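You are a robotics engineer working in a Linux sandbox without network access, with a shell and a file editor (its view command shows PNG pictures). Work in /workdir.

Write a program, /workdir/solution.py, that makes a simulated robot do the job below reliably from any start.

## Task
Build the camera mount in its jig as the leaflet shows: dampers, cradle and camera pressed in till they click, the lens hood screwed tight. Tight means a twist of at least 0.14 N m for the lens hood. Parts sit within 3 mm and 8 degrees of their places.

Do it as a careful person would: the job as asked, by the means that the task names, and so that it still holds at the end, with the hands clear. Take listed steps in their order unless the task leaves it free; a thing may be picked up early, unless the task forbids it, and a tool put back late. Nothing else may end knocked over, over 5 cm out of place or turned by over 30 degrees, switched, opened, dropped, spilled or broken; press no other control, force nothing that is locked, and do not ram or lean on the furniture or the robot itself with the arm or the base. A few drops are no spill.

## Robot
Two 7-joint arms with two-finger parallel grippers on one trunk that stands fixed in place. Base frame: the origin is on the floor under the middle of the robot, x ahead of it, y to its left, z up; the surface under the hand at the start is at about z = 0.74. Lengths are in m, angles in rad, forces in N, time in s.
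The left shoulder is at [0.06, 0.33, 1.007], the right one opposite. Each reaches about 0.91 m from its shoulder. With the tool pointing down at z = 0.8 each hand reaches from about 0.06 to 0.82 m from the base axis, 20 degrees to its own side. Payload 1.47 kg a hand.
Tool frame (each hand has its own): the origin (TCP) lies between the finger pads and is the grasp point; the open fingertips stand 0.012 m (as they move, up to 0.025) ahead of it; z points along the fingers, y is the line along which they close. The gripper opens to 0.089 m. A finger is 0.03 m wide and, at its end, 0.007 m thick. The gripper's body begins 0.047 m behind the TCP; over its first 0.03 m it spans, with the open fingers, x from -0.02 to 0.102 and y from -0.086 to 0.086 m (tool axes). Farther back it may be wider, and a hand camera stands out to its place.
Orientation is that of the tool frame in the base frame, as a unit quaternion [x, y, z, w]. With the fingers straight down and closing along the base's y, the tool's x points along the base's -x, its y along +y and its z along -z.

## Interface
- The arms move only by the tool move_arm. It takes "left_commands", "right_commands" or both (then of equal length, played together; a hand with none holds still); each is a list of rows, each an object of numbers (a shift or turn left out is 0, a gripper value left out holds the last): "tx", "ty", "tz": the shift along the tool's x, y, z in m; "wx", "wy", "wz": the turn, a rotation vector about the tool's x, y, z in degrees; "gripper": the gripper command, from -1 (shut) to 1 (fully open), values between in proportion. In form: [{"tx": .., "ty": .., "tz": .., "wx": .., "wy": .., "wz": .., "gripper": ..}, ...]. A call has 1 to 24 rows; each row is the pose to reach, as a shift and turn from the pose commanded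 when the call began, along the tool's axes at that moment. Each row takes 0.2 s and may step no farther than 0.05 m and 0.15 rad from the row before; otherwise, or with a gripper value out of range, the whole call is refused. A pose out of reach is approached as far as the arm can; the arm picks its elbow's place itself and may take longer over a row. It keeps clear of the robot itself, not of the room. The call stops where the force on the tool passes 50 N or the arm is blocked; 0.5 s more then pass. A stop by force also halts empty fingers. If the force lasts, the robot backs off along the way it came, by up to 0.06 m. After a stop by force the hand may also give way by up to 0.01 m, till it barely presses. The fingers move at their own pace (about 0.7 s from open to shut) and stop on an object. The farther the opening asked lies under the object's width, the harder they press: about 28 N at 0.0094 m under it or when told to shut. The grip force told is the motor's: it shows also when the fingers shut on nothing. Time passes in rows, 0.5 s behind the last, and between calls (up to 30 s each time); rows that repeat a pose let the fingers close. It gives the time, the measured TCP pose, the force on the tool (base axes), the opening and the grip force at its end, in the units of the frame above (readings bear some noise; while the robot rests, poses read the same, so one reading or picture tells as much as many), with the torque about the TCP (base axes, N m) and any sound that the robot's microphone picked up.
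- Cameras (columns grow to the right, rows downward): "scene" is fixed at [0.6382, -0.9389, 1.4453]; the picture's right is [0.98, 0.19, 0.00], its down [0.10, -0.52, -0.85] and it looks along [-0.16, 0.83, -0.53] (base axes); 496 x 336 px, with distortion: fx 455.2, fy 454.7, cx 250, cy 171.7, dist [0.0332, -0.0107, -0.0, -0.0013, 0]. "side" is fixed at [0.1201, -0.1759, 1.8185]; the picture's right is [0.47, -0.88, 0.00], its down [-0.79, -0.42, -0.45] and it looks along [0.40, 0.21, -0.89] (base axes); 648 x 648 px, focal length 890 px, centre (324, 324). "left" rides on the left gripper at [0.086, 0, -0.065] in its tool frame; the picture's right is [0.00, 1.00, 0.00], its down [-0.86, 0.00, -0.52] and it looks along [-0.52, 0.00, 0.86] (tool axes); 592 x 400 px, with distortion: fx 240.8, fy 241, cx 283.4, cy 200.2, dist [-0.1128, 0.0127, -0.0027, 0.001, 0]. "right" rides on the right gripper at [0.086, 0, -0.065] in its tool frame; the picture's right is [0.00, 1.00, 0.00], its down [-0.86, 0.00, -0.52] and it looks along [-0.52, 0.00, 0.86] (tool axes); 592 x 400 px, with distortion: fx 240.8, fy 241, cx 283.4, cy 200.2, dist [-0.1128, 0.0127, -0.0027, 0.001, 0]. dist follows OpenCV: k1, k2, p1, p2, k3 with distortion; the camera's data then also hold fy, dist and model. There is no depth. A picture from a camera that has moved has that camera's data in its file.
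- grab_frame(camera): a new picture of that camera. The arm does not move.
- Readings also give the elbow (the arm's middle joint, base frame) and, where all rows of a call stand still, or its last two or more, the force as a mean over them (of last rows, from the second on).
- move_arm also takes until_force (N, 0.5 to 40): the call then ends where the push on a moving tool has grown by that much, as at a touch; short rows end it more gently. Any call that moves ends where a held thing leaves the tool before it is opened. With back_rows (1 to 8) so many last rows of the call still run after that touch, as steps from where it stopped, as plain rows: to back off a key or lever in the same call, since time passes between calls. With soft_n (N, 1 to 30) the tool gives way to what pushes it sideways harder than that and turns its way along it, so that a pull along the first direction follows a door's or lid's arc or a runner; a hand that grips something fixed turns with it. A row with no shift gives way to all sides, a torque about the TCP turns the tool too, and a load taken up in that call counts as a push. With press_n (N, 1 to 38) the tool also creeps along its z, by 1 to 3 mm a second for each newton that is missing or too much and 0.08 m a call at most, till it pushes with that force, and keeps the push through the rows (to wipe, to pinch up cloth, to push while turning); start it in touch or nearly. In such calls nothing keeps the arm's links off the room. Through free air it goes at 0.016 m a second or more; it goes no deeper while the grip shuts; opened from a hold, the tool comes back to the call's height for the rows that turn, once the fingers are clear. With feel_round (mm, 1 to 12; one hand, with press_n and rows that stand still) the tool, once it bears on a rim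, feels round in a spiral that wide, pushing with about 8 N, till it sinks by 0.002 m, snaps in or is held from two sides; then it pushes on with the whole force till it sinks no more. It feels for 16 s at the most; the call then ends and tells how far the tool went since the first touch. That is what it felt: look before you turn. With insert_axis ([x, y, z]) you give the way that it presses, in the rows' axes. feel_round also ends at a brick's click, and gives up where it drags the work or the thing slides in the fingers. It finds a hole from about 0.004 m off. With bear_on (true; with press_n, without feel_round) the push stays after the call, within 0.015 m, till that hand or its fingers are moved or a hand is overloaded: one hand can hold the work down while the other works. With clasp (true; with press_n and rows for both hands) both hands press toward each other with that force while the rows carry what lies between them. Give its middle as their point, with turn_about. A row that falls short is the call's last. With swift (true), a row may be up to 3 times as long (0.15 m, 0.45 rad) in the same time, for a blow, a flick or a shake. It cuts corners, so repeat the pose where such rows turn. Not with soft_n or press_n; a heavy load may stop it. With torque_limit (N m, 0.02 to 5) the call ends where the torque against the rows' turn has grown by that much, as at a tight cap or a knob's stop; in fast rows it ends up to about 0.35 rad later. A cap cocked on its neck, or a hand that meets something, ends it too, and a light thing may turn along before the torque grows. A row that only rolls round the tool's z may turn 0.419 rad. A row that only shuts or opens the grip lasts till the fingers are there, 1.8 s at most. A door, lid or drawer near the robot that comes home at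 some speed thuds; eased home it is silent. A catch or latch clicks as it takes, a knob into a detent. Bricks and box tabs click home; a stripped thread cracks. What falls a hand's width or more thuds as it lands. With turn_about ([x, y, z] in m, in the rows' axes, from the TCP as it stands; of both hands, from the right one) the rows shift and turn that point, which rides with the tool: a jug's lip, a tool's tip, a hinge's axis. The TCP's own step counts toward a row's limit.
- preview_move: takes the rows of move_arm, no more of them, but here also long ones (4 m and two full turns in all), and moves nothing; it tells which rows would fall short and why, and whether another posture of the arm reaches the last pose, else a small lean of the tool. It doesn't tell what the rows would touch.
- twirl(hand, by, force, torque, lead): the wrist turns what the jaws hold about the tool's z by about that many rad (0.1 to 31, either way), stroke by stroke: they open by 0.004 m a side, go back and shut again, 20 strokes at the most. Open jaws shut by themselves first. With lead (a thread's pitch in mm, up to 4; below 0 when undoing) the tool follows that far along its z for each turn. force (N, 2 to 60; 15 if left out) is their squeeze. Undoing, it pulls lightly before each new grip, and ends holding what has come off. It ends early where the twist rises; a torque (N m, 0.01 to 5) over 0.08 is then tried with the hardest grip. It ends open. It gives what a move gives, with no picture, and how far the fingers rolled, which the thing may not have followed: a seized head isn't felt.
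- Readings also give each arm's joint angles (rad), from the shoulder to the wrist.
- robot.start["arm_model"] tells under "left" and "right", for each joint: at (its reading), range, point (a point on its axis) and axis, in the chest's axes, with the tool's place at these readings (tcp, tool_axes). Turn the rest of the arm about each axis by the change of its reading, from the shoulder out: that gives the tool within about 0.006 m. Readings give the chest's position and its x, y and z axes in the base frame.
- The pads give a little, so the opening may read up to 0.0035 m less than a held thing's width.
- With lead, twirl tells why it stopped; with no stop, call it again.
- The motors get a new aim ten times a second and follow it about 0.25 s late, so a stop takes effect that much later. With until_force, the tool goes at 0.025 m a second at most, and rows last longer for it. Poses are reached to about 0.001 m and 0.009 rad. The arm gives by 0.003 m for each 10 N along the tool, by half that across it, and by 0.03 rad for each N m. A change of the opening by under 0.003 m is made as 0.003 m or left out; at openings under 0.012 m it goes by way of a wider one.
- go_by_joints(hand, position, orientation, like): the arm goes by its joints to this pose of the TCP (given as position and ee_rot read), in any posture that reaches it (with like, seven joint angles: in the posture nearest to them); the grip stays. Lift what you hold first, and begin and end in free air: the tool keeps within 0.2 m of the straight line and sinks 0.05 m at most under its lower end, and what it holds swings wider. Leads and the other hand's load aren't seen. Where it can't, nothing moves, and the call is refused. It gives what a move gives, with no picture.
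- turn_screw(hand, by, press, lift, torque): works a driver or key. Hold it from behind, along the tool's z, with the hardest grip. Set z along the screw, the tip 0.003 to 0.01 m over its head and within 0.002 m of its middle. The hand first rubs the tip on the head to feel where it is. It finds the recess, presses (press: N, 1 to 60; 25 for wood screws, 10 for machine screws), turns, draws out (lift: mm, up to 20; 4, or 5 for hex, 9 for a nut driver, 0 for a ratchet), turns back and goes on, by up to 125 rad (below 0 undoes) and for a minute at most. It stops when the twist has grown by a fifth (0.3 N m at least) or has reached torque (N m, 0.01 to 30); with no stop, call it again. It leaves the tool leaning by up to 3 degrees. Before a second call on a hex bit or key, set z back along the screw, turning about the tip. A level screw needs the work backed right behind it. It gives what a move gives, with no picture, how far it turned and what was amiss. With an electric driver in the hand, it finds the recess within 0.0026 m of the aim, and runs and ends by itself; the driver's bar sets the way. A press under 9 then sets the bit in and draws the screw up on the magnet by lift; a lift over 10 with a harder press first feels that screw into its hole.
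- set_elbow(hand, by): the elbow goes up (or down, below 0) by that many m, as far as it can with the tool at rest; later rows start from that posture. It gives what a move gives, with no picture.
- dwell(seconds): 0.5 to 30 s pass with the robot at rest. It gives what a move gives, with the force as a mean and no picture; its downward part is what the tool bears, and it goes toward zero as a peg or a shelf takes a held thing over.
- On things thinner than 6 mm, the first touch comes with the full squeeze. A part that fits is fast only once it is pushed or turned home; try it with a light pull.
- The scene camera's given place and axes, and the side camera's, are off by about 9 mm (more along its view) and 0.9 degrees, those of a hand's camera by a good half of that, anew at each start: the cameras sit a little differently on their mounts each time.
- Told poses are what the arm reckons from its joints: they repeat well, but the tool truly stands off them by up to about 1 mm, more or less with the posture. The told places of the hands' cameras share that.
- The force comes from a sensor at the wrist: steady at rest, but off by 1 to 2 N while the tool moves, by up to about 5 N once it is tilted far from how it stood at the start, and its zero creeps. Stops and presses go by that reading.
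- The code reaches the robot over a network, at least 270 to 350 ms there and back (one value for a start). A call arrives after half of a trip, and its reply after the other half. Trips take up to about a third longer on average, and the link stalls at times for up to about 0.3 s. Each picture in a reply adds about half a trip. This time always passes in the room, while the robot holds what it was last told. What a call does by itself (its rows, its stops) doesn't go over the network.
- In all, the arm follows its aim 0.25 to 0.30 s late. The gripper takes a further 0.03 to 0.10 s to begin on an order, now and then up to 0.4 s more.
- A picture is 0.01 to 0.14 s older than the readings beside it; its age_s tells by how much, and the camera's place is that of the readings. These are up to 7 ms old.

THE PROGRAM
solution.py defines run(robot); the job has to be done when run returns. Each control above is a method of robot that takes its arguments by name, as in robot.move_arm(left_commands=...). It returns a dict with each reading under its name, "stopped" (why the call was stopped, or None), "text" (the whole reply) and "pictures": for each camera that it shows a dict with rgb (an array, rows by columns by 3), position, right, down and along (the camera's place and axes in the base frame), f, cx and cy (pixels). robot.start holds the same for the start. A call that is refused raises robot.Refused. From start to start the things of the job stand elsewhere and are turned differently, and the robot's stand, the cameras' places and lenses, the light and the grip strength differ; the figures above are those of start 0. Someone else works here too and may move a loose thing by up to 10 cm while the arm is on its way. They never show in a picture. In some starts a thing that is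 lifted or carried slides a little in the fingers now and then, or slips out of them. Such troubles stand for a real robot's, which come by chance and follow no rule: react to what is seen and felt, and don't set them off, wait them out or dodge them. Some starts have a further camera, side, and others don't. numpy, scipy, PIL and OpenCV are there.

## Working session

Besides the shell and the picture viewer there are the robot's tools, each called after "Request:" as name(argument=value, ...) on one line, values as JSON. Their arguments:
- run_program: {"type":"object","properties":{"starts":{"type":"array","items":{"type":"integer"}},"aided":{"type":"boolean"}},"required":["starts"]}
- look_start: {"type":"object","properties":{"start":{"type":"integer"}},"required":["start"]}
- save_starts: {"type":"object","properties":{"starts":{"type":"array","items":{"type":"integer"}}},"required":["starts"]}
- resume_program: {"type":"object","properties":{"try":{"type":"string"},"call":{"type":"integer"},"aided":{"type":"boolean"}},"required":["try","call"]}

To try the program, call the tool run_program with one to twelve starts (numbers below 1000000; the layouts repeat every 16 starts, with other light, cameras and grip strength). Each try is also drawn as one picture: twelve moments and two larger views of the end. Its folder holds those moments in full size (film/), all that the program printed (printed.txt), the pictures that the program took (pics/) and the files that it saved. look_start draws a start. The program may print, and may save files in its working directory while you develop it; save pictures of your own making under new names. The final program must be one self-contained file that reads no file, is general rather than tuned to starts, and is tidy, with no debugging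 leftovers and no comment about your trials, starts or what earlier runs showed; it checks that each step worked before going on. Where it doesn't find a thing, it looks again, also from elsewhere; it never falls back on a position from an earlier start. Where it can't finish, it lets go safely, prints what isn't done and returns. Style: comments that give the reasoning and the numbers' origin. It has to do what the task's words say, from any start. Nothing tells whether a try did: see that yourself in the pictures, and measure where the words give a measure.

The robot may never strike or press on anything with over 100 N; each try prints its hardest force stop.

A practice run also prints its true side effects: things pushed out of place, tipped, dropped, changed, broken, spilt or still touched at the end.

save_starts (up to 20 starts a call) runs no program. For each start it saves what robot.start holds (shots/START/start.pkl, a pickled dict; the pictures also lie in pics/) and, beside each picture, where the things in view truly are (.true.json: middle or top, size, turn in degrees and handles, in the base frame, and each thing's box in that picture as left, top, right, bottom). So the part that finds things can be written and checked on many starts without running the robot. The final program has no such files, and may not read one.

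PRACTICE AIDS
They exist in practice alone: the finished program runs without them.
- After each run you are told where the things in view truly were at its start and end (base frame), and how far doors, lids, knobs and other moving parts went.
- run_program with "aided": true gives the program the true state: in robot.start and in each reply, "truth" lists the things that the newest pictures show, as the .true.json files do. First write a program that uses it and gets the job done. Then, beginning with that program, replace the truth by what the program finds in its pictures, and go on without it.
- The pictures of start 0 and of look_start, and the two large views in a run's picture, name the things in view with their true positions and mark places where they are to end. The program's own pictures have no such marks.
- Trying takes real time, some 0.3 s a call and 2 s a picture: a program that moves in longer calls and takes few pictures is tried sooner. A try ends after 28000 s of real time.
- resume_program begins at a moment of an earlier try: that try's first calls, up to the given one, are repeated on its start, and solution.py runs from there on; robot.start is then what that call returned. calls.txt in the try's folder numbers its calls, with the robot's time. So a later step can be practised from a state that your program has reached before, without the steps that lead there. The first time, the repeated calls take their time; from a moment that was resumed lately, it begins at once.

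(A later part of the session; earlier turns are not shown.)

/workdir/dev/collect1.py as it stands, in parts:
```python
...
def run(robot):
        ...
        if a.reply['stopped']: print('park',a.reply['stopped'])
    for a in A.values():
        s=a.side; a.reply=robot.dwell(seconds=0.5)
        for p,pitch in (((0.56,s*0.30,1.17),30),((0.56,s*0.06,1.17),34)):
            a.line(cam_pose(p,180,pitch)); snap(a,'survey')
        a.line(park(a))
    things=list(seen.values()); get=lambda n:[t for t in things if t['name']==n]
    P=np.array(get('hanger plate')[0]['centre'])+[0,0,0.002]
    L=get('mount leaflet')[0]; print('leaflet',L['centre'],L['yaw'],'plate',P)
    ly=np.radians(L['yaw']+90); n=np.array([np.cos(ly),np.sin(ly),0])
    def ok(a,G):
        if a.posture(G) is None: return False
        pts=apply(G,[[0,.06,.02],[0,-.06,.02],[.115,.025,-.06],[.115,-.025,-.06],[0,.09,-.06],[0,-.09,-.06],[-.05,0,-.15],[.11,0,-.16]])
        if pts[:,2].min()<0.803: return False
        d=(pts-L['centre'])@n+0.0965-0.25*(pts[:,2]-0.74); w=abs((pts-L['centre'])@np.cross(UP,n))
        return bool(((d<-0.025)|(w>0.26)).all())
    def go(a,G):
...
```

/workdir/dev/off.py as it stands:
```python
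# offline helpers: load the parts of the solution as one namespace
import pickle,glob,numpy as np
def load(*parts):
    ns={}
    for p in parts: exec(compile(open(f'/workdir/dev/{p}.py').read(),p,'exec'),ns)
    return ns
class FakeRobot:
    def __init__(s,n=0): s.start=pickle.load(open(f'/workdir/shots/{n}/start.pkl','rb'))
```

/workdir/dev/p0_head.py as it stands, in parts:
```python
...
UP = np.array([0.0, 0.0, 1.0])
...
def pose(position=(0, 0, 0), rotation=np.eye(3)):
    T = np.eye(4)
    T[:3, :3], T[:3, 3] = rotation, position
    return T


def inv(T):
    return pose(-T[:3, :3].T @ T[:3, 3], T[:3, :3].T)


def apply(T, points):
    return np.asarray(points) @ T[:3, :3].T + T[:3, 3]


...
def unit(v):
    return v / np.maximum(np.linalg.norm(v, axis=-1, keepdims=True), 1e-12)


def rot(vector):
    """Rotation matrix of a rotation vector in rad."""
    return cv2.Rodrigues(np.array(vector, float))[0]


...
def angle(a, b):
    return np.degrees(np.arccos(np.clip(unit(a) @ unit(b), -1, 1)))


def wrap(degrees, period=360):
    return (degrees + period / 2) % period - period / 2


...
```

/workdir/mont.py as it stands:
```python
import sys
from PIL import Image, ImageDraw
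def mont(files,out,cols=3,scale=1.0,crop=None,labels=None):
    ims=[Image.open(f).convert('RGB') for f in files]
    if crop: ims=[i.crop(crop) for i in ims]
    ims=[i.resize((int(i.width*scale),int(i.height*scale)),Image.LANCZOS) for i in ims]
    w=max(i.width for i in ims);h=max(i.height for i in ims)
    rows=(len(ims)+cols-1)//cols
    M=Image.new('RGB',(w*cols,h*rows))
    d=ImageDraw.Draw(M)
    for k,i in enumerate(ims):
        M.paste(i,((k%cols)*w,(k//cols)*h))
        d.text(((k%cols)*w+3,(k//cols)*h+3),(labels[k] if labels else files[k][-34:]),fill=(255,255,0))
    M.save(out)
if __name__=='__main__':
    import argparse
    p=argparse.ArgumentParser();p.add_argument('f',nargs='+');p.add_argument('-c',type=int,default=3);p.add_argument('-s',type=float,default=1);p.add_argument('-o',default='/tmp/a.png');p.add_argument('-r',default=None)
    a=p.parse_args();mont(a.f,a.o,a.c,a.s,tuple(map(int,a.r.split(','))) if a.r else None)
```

```bash
cd /workdir; sed -i "s/L=get('mount leaflet')\[0\];/L=(get('mount leaflet')+[dict(centre=[P[0]+0.27,P[1],0.873],yaw=-90.0,guess=1)])[0];/; s/(w>0.26)/(w>(0.4 if 'guess' in L else 0.26))/" dev/collect1.py; cat dev/p0_head.py dev/p1_arm.py dev/collect1.py > solution.py; python3 mont.py $(for s in 52 69 87 189; do ls runs/012_start$s/pics/*.png | grep -v 000_; done) -c 4 -s 0.75
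```

```text
(no output)
```

View /tmp/a.png

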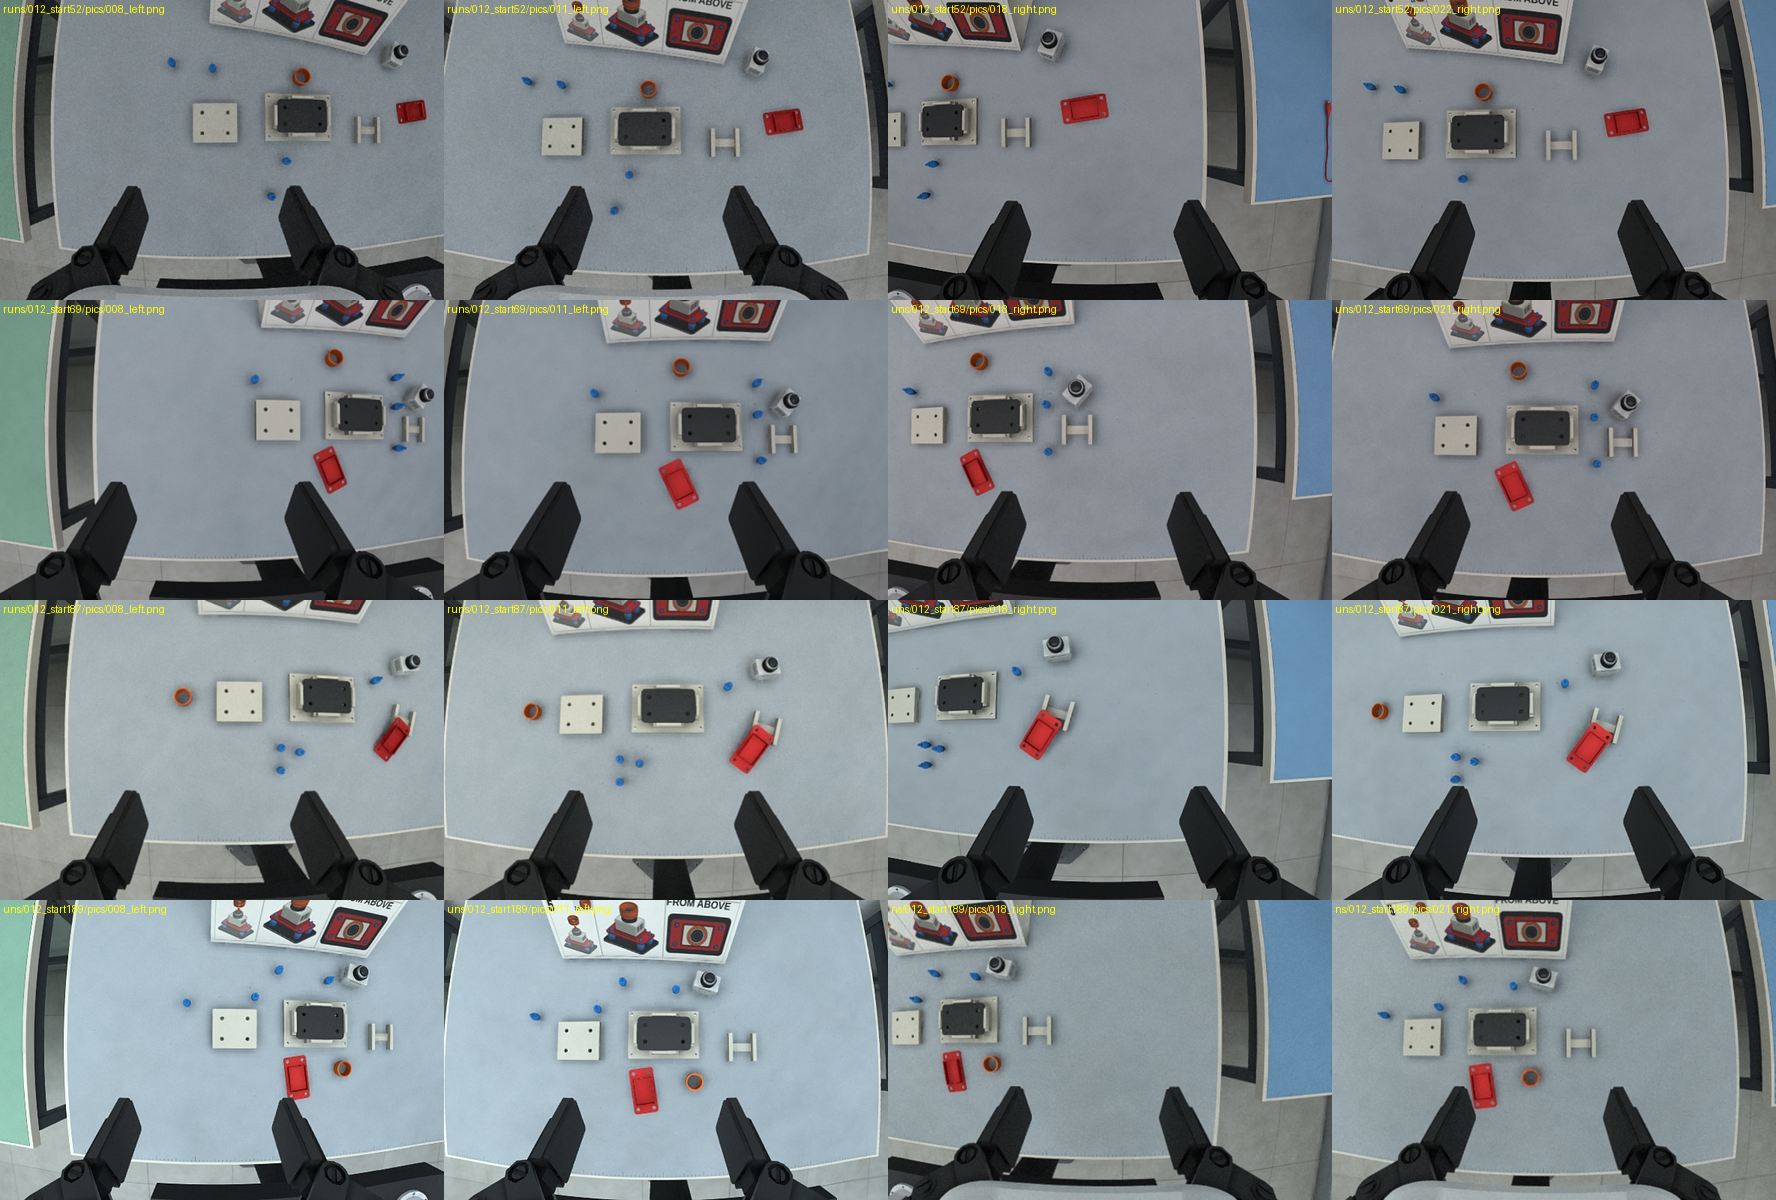

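Request:
run_program(starts=[52,69,87,189], aided=true)

```text
start 52: the program ran to its end; ended at 230 s after 129 calls; force stops 0; side effects: none; picture: runs/013_start52/film.png
truly, at the start (base frame, m): rubber damper middle [0.743, 0.3, 0.76], turned 115.0 degrees; rubber damper middle [0.44, 0.162, 0.76], turned 83.0 degrees; rubber damper middle [0.759, 0.397, 0.76], turned -15.0 degrees; rubber damper middle [0.524, 0.126, 0.76], turned -16.0 degrees; camera cradle middle [0.655, -0.262, 0.747], turned 99.0 degrees; mapping camera middle [0.801, -0.187, 0.766], turned 159.0 degrees; lens hood middle [0.728, 0.083, 0.749], turned 7.0 degrees; cradle rest middle [0.6, -0.1, 0.747], turned -90.0 degrees; hanger plate middle [0.63, 0.09, 0.764], turned -90.0 degrees
truly, at the end (base frame, m): rubber damper middle [0.743, 0.3, 0.76], turned 115.0 degrees; rubber damper middle [0.44, 0.162, 0.76], turned 83.0 degrees; rubber damper middle [0.759, 0.397, 0.76], turned -15.0 degrees; rubber damper middle [0.524, 0.126, 0.76], turned -16.0 degrees; camera cradle middle [0.655, -0.262, 0.747], turned 99.0 degrees; mapping camera middle [0.801, -0.187, 0.766], turned 159.0 degrees; lens hood middle [0.728, 0.083, 0.749], turned 7.0 degrees
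leaflet [np.float64(0.9), np.float64(0.09), 0.873] -90.0 plate [0.63  0.09  0.766]
no calib right 125
t 229.4 27

start 69: the program ran to its end; ended at 219 s after 131 calls; force stops 0; side effects: none; picture: runs/013_start69/film.png
truly, at the start (base frame, m): rubber damper middle [0.734, -0.183, 0.76], turned 153.0 degrees; rubber damper middle [0.657, -0.18, 0.76], turned -96.0 degrees; rubber damper middle [0.707, 0.2, 0.76], turned 80.0 degrees; rubber damper middle [0.55, -0.184, 0.76], turned 9.0 degrees; camera cradle middle [0.497, 0.006, 0.747], turned 25.0 degrees; mapping camera middle [0.685, -0.252, 0.766], turned -40.0 degrees; lens hood middle [0.771, -0.003, 0.749], turned -31.0 degrees; damper holder middle [0.615, 0.145, 0.747], turned -90.0 degrees; hanger plate middle [0.63, -0.06, 0.764], turned -90.0 degrees; cradle rest middle [0.6, -0.25, 0.747], turned -90.0 degrees
truly, at the end (base frame, m): rubber damper middle [0.734, -0.183, 0.76], turned 153.0 degrees; rubber damper middle [0.657, -0.18, 0.76], turned -96.0 degrees; rubber damper middle [0.707, 0.2, 0.76], turned 80.0 degrees; rubber damper middle [0.55, -0.184, 0.76], turned 9.0 degrees; camera cradle middle [0.497, 0.006, 0.747], turned 25.0 degrees; mapping camera middle [0.685, -0.252, 0.766], turned -40.0 degrees; lens hood middle [0.771, -0.003, 0.749], turned -31.0 degrees
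leaflet [np.float64(0.9), np.float64(-0.06), 0.873] -90.0 plate [ 0.63  -0.06   0.766]
t 218.6 28

start 87: the program ran to its end; ended at 213 s after 125 calls; force stops 0; side effects: none; picture: runs/013_start87/film.png
truly, at the start (base frame, m): rubber damper middle [0.55, 0.105, 0.76], turned 72.0 degrees; rubber damper middle [0.508, 0.15, 0.76], turned 32.0 degrees; rubber damper middle [0.729, -0.101, 0.76], turned -68.0 degrees; rubber damper middle [0.56, 0.15, 0.76], turned -98.0 degrees; camera cradle middle [0.581, -0.157, 0.756], turned -36.0 degrees; mapping camera middle [0.777, -0.197, 0.766], turned -82.0 degrees; lens hood middle [0.675, 0.374, 0.749], turned -59.0 degrees; cradle rest middle [0.633, -0.195, 0.747], turned -106.0 degrees; hanger plate middle [0.68, 0.04, 0.764], turned -90.0 degrees
truly, at the end (base frame, m): rubber damper middle [0.55, 0.105, 0.76], turned 72.0 degrees; rubber damper middle [0.508, 0.15, 0.76], turned 32.0 degrees; rubber damper middle [0.729, -0.101, 0.76], turned -68.0 degrees; rubber damper middle [0.56, 0.15, 0.76], turned -98.0 degrees; camera cradle middle [0.581, -0.157, 0.756], turned -36.0 degrees; mapping camera middle [0.833, -0.153, 0.766], turned -87.0 degrees; lens hood middle [0.675, 0.374, 0.749], turned -59.0 degrees
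leaflet [np.float64(0.9500000000000001), np.float64(0.04), 0.873] -90.0 plate [0.68  0.04  0.766]
no calib right 125
t 212.8 27

start 189: the program ran to its end; ended at 217 s after 128 calls; force stops 0; side effects: none; picture: runs/013_start189/film.png
truly, at the start (base frame, m): rubber damper middle [0.69, 0.198, 0.76], turned -4.0 degrees; rubber damper middle [0.737, 0.011, 0.76], turned 64.0 degrees; rubber damper middle [0.674, 0.357, 0.76], turned -33.0 degrees; rubber damper middle [0.756, 0.139, 0.76], turned -135.0 degrees; camera cradle middle [0.496, 0.088, 0.747], turned -172.0 degrees; mapping camera middle [0.752, -0.062, 0.766], turned -106.0 degrees; lens hood middle [0.519, -0.031, 0.749], turned -127.0 degrees; cradle rest middle [0.6, -0.15, 0.747], turned -90.0 degrees; damper holder middle [0.615, 0.245, 0.747], turned -90.0 degrees; hanger plate middle [0.63, 0.04, 0.764], turned -90.0 degrees
truly, at the end (base frame, m): rubber damper middle [0.69, 0.198, 0.76], turned -4.0 degrees; rubber damper middle [0.737, 0.011, 0.76], turned 64.0 degrees; rubber damper middle [0.674, 0.357, 0.76], turned -33.0 degrees; rubber damper middle [0.756, 0.139, 0.76], turned -135.0 degrees; camera cradle middle [0.496, 0.088, 0.747], turned -172.0 degrees; mapping camera middle [0.752, -0.062, 0.766], turned -106.0 degrees; lens hood middle [0.519, -0.031, 0.749], turned -127.0 degrees
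leaflet [np.float64(0.9), np.float64(0.04), 0.873] -90.0 plate [0.63  0.04  0.766]
t 216.6 28
```

```bash
cd /workdir; cat > dev/p2_view.py <<'EOF'


# ---------------------------------------------------------------- pictures

class View:
    """A hand camera's picture, with its geometry and its colours told apart."""

    def __init__(self, picture, arm):
        self.arm, self.tool, self.gap = arm, arm.tool, arm.gap
        axes = np.array([picture[key] for key in ("right", "down", "along")]).T
        self.told = pose(picture["position"], Rotation.from_matrix(axes).as_matrix())
        self.focal, self.centre = np.array([picture["f"], picture["fy"]]), np.array([picture["cx"], picture["cy"]])
        self.dist = np.array(picture["dist"], float)
        self.rgb = picture["rgb"].astype(np.float32)
        self.size = np.array(self.rgb.shape[1::-1])

    @property
    def camera(self):
        return self.told @ pose(self.arm.mount[:3], rot(self.arm.mount[3:]))

    @property
    def eye(self):
        return self.camera[:3, 3]

    def project(self, points):
        """Pixels of points; those beyond the lens's field land far outside the picture."""
        P = apply(inv(self.camera), points)
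        x, y = P[..., 0] / np.maximum(P[..., 2], 1e-4), P[..., 1] / np.maximum(P[..., 2], 1e-4)
        k1, k2, p1, p2, k3 = self.dist
        r = np.minimum(x * x + y * y, 5)
        scale = 1 + r * (k1 + r * (k2 + r * k3))
        return self.centre + self.focal * np.stack([x * scale + 2 * p1 * x * y + p2 * (r + 2 * x * x),
                                                    y * scale + 2 * p2 * x * y + p1 * (r + 2 * y * y)], -1)

    def rays(self, pixels):
        """Unit directions of sight, in the base frame."""
        pixels = np.asarray(pixels, float)
        flat = cv2.undistortPointsIter(((pixels - self.centre) / self.focal).reshape(-1, 1, 2), np.eye(3), self.dist,
                                       None, None, (cv2.TERM_CRITERIA_COUNT, 25, 0)).reshape(-1, 2)
        return unit(np.c_[flat, np.ones(len(flat))] @ self.camera[:3, :3].T).reshape(pixels.shape[:-1] + (3,))

    def on_level(self, pixels, height):
        """Where the lines of sight cross a height."""
        rays = self.rays(pixels)
        return self.eye + rays * ((height - self.eye[2]) / np.minimum(rays[..., 2:], -1e-3))

    def inside(self, pixels, margin=2):
        return ((pixels > margin) & (pixels < self.size - 1 - margin)).all(-1)

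    def sample(self, image, pixels):
        return ndimage.map_coordinates(image, [pixels[..., 1], pixels[..., 0]], order=1, mode="nearest",
                                       output=np.float32)
EOF
cat >> dev/off.py <<'EOF'
import cv2
class FakeArm:
    def __init__(s,name): s.name=name; s.mount=np.zeros(6); s.cast=None
def logs(pat='/workdir/runs/01[123]_start*/log.pkl'):
    return sorted(glob.glob(pat),key=lambda f:int(f.split('start')[1].split('/')[0]))
def read(f,View):
    d=pickle.load(open(f,'rb')); arms={h:FakeArm(h) for h in('left','right')}; V=[]
    for e in d['log']:
        a=arms[e['cam']]; a.tool=e['tool']; a.gap=e['gap']; p=dict(e['pic']); p['rgb']=cv2.imdecode(p['rgb'],1)
        v=View(p,a); v.tag=e['tag']; v.truth=e['truth']; v.raw=p['rgb']; V.append(v)
    return d['things'],arms,V
def save(img,path='/tmp/a.png'): cv2.imwrite(path,np.clip(img,0,255).astype(np.uint8)[...,::-1] if img.ndim==3 else np.clip(img,0,255).astype(np.uint8))
def tile(ims,cols):
    h=max(i.shape[0] for i in ims);w=max(i.shape[1] for i in ims);rows=(len(ims)+cols-1)//cols
    M=np.zeros((rows*h,cols*w,3),np.uint8)
    for k,i in enumerate(ims):
        i=np.clip(i,0,255).astype(np.uint8)
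        if i.ndim==2:i=np.dstack([i]*3)
        M[k//cols*h:k//cols*h+i.shape[0],k%cols*w:k%cols*w+i.shape[1]]=i
    return M
EOF
cat > /tmp/t.py <<'EOF'
import sys; sys.path.insert(0,'/workdir/dev')
from off import *
globals().update(load('p0_head','p2_view'))
import matplotlib; matplotlib.use('Agg')
import matplotlib.pyplot as plt
fig,ax=plt.subplots(2,2,figsize=(16,13))
for f in logs():
    things,arms,V=read(f,View)
    for h in arms:
        tb=[np.median(v.rgb[:240].reshape(-1,3),0) for v in V if v.arm.name==h]
        tb=np.array(tb); print(f[-20:-8],h,tb[0],tb[:,1].min(),tb[:,1].max(),np.log(tb[:,2]/tb[:,0]).round(2)[[0,1,2,4,-1]])
    for v in V:
        if v.tag[0]!='close': continue
        t=np.median(v.rgb[:240].reshape(-1,3),0)
        u=v.project(np.array(v.tag[2])).astype(int); im=cv2.GaussianBlur(v.rgb,(0,0),0.7)/t
        P=im[max(u[1]-50,0):u[1]+50,max(u[0]-60,0):u[0]+60].reshape(-1,3)[::23]
        L=np.log(P+0.03); c=np.clip(P*t/255,0,1)
        ax[0,0].scatter(L[:,0]-L[:,1],L[:,2]-L[:,1],c=c,s=1); ax[0,1].scatter(L[:,0]-L[:,2],np.log(P.max(1)+0.03),c=c,s=1)
        ax[1,0].scatter(L[:,0]-L[:,2],L[:,1],c=c,s=1)
        ax[1,1].scatter(P[:,0]-P[:,1],P[:,2]-P[:,1],c=c,s=1)
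ax[1,0].set_xlim(-0.4,0.6);ax[1,0].set_ylim(-1.2,0.5)
for a in ax.flat:a.grid()
plt.tight_layout();plt.savefig('/tmp/a.png',dpi=80)
EOF
python3 /tmp/t.py
```

```text
Traceback (most recent call last):
  File "/tmp/t.py", line 4, in <module>
    import matplotlib; matplotlib.use('Agg')
    ^^^^^^^^^^^^^^^^^
ModuleNotFoundError: No module named 'matplotlib'
```

```bash
cd /workdir; cat >> dev/off.py <<'EOF'
class Plot:
    def __init__(s,xl,yl,title='',n=560,grid=(.2,.2)):
        s.xl,s.yl,s.n=xl,yl,n; s.im=np.full((n,n,3),255,np.uint8)
        for x in np.arange(np.ceil(xl[0]/grid[0])*grid[0],xl[1],grid[0]):
            u=int(s.uv(x,0)[0]); s.im[:,u.__index__()%n]=225; cv2.putText(s.im,f'{x:.2g}' if abs(x)>1e-9 else '0',(u,n-3),0,.3,(0,0,0))
        for y in np.arange(np.ceil(yl[0]/grid[1])*grid[1],yl[1],grid[1]):
            v=int(s.uv(0,y)[1]); s.im[v%n]=225; cv2.putText(s.im,f'{y:.2g}' if abs(y)>1e-9 else '0',(0,v),0,.3,(0,0,0))
        cv2.putText(s.im,title,(40,14),0,.45,(0,0,0))
    def uv(s,x,y): return (np.asarray(x)-s.xl[0])/(s.xl[1]-s.xl[0])*s.n,(s.yl[1]-np.asarray(y))/(s.yl[1]-s.yl[0])*s.n
    def pts(s,x,y,c):
        u,v=s.uv(x,y); ok=(u>=0)&(u<s.n)&(v>=0)&(v<s.n); c=np.asarray(c)
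        s.im[v[ok].astype(int),u[ok].astype(int)]=c[ok] if c.ndim==2 else c
EOF
cat > /tmp/t.py <<'EOF'
import sys; sys.path.insert(0,'/workdir/dev')
from off import *
globals().update(load('p0_head','p2_view'))
A=Plot((-2,2.5),(-1.6,1.2),'lnR/G vs lnB/G',grid=(.5,.2));B=Plot((-2.4,3),(-2.5,.8),'lnR/B vs ln max',grid=(.5,.25));C=Plot((-.4,.6),(-1.3,.5),'lnR/B vs lnG',grid=(.1,.1))
for f in logs():
    things,arms,V=read(f,View)
    for h in arms:
        tb=[np.median(v.rgb[:240].reshape(-1,3),0) for v in V if v.arm.name==h]
        tb=np.array(tb); print(f[-14:-8],h,tb[0],tb[:,1].min(),tb[:,1].max(),np.log(tb[:,2]/tb[:,0]).round(2)[[0,1,2,4,-1]])
    for v in V:
        if v.tag[0]!='close': continue
        t=np.median(v.rgb[:240].reshape(-1,3),0)
        u=v.project(np.array(v.tag[2])).astype(int); im=cv2.GaussianBlur(v.rgb,(0,0),0.7)/t
        P=im[max(u[1]-50,0):u[1]+50,max(u[0]-60,0):u[0]+60].reshape(-1,3)[::23]
        L=np.log(P+0.03); c=np.clip(P*t,0,255)
        A.pts(L[:,0]-L[:,1],L[:,2]-L[:,1],c); B.pts(L[:,0]-L[:,2],np.log(P.max(1)+0.03),c); C.pts(L[:,0]-L[:,2],L[:,1],c)
save(tile([A.im,B.im,C.im],3))
EOF
python3 /tmp/t.py
```

```text
start0 left [131. 139. 143.] 128.0 147.0 [0.09 0.08 0.08 0.09 0.09]
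start0 right [146. 148. 157.] 126.0 150.0 [0.07 0.06 0.05 0.05 0.06]
start2 left [182. 187. 189.] 163.0 194.0 [0.04 0.04 0.04 0.02 0.03]
start2 right [177. 188. 195.] 155.0 188.0 [0.1  0.09 0.09 0.07 0.08]
tart35 left [161. 174. 181.] 155.0 174.0 [0.12 0.12 0.1  0.11 0.12]
tart35 right [144. 158. 170.] 132.0 160.0 [0.17 0.16 0.15 0.15 0.16]
tart52 left [124. 133. 139.] 118.0 140.0 [0.11 0.11 0.11 0.12 0.11]
tart52 right [125. 131. 139.] 119.0 141.0 [0.11 0.09 0.08 0.08 0.1 ]
tart69 left [137. 149. 154.] 131.0 149.0 [0.12 0.12 0.11 0.13 0.12]
tart69 right [137. 143. 151.] 124.0 143.0 [0.1  0.09 0.08 0.08 0.08]
tart87 left [162. 174. 178.] 153.0 182.0 [0.09 0.09 0.09 0.09 0.09]
tart87 right [147. 162. 171.] 140.0 177.0 [0.15 0.13 0.12 0.13 0.14]
art106 left [137. 145. 152.] 125.0 149.0 [0.1  0.11 0.11 0.1  0.1 ]
art106 right [127. 132. 144.] 121.0 136.0 [0.13 0.12 0.11 0.11 0.13]
art123 left [169. 164. 162.] 156.0 174.0 [-0.04 -0.03 -0.04 -0.04 -0.05]
art123 right [184. 182. 186.] 152.0 182.0 [ 0.01  0.01 -0.01  0.    0.  ]
art140 left [124. 132. 137.] 119.0 143.0 [0.1  0.1  0.1  0.11 0.11]
art140 right [104. 119. 137.] 118.0 135.0 [0.28 0.26 0.25 0.26 0.27]
art158 left [147. 158. 164.] 132.0 168.0 [0.11 0.11 0.11 0.1  0.1 ]
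art158 right [134. 141. 148.] 135.0 158.0 [0.1  0.08 0.07 0.07 0.07]
art168 left [107. 110. 110.] 105.0 114.0 [0.03 0.03 0.01 0.03 0.03]
art168 right [130. 132. 136.] 109.0 144.0 [0.05 0.04 0.04 0.03 0.05]
art189 left [168. 189. 200.] 165.0 189.0 [0.17 0.18 0.16 0.18 0.17]
art189 right [140. 152. 161.] 134.0 152.0 [0.14 0.11 0.09 0.11 0.12]
```

View /tmp/a.png

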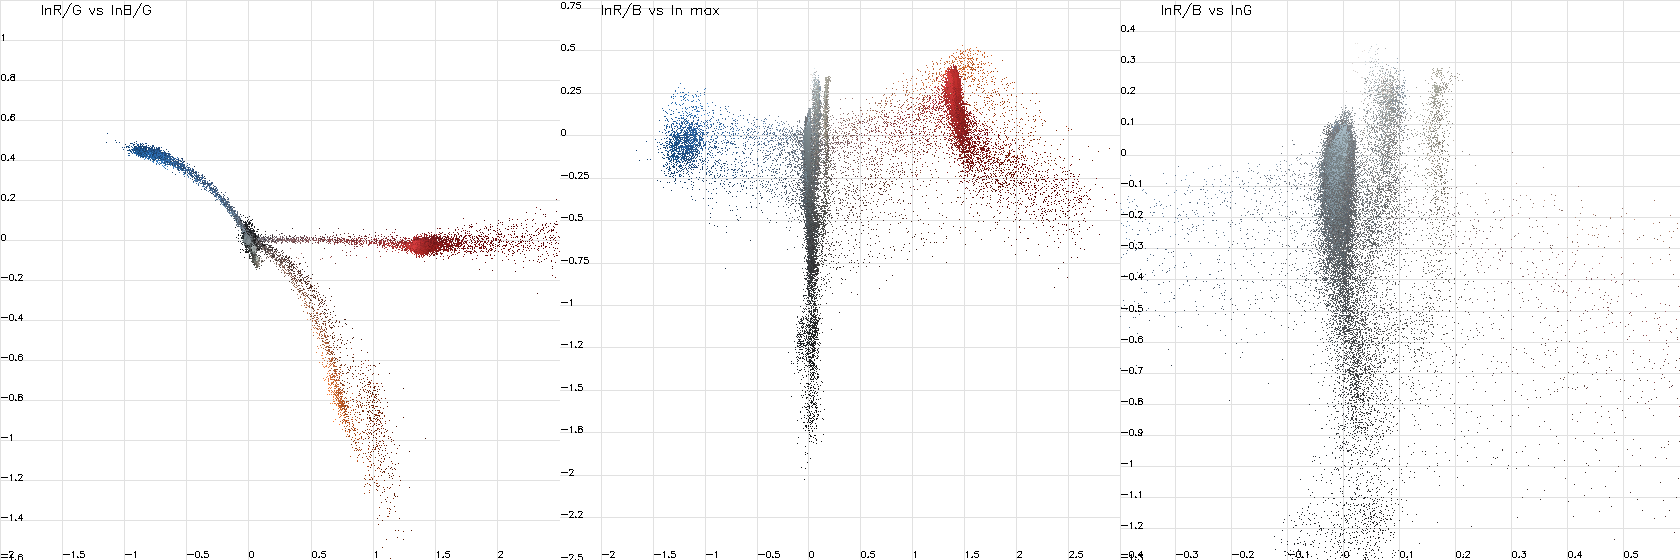

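```bash
cd /workdir; cat > /tmp/t.py <<'EOF'
import sys; sys.path.insert(0,'/workdir/dev')
from off import *
globals().update(load('p0_head','p2_view'))
ims=[]
for f in logs():
    things,arms,V=read(f,View)
    for v in V:
        for t in v.truth:
            if t['name']!='mapping camera': continue
            c=np.array(t['centre']); u=v.project(c); d=np.linalg.norm(v.eye-c)
            if not v.inside(u,35) or d>0.27 or u[1]>250: continue
            e=v.eye-c; az=wrap(np.degrees(np.arctan2(e[1],e[0]))-t['yaw']); el=angle(e,UP)
            if el<22: continue
            u=u.astype(int); s=int(0.05/d*260); im=cv2.getRectSubPix(v.raw,(2*s,2*s),tuple(map(float,u)))
            im=cv2.resize(im,(220,220),interpolation=cv2.INTER_CUBIC); cv2.putText(im,f'az{az:.0f} el{el:.0f}',(2,12),0,.45,(255,255,0)); ims.append((az,im))
ims.sort(key=lambda a:a[0]); print(len(ims))
save(tile([i for a,i in ims[::max(1,len(ims)//24)]][:32],8))
EOF
python3 /tmp/t.py
```

```text
35
```

View /tmp/a.png

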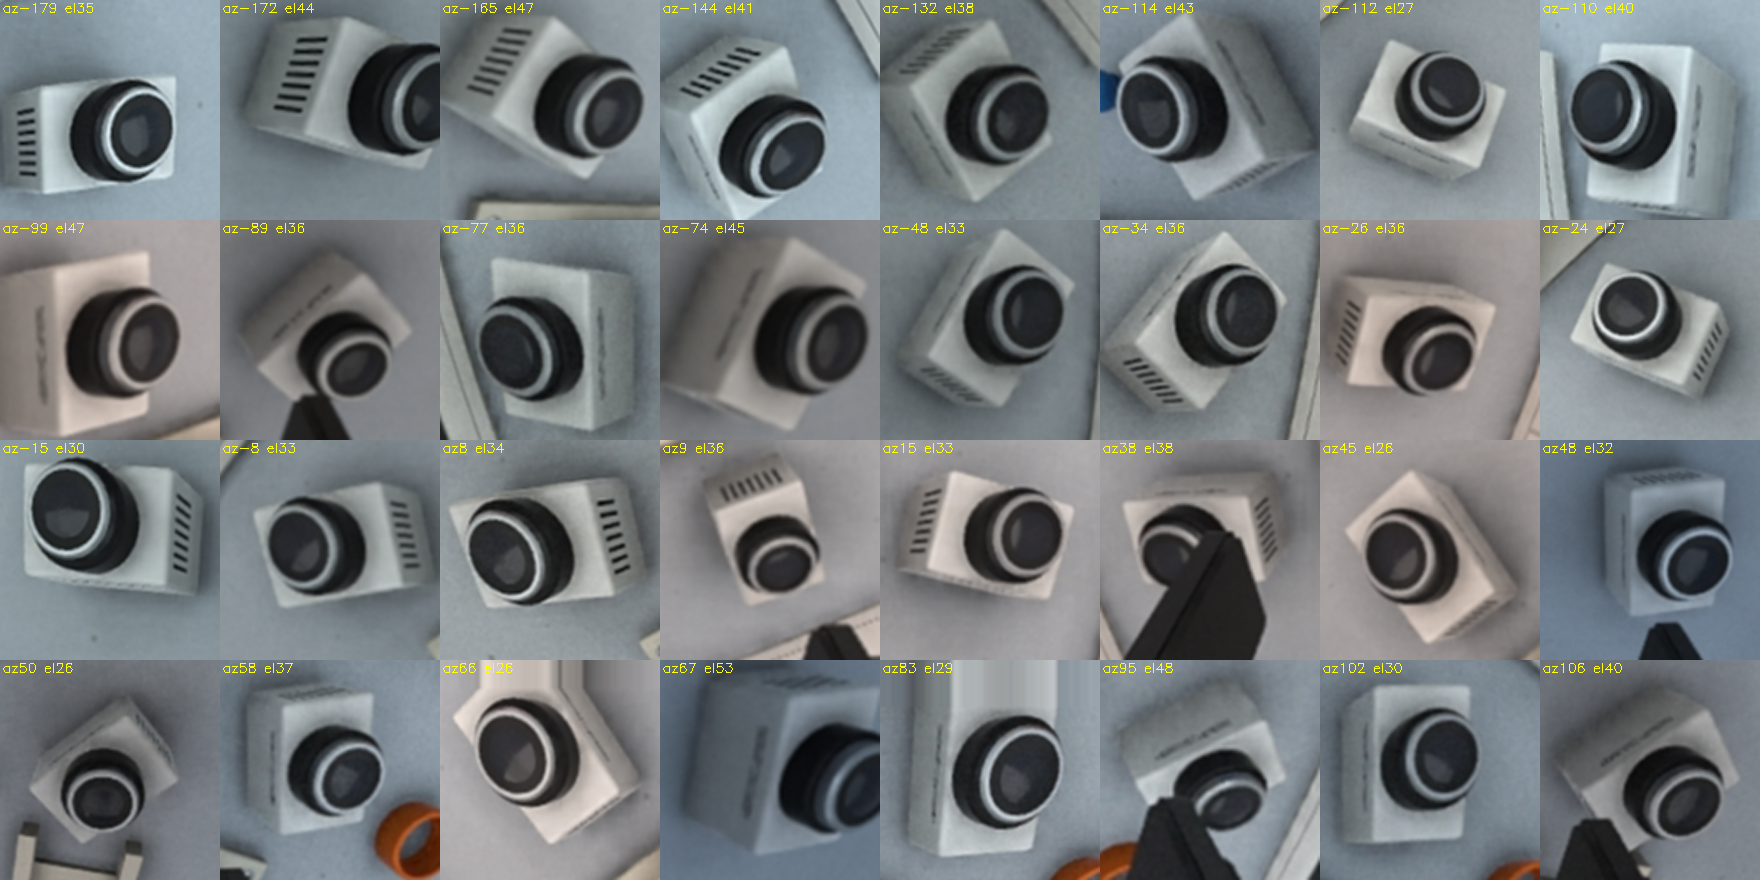

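```bash
cd /workdir; cat > /tmp/t.py <<'EOF'
import sys; sys.path.insert(0,'/workdir/dev')
from off import *
globals().update(load('p0_head','p2_view'))
ims=[]
for f in logs()[2:]:
    things,arms,V=read(f,View)
    v=V[len(ims)%4]
    t=np.median(v.rgb[:240,100:-100].reshape(-1,3),0); im=cv2.GaussianBlur(v.rgb,(0,0),1.0)/t
    w=np.log((im[...,0]+.03)/(im[...,2]+.03))
    ims.append(cv2.applyColorMap(np.clip((w+0.1)/0.35*255,0,255).astype(np.uint8),cv2.COLORMAP_JET)[:300,:,::-1])
save(tile(ims,3))
EOF
python3 /tmp/t.py
```

```text
(no output)
```

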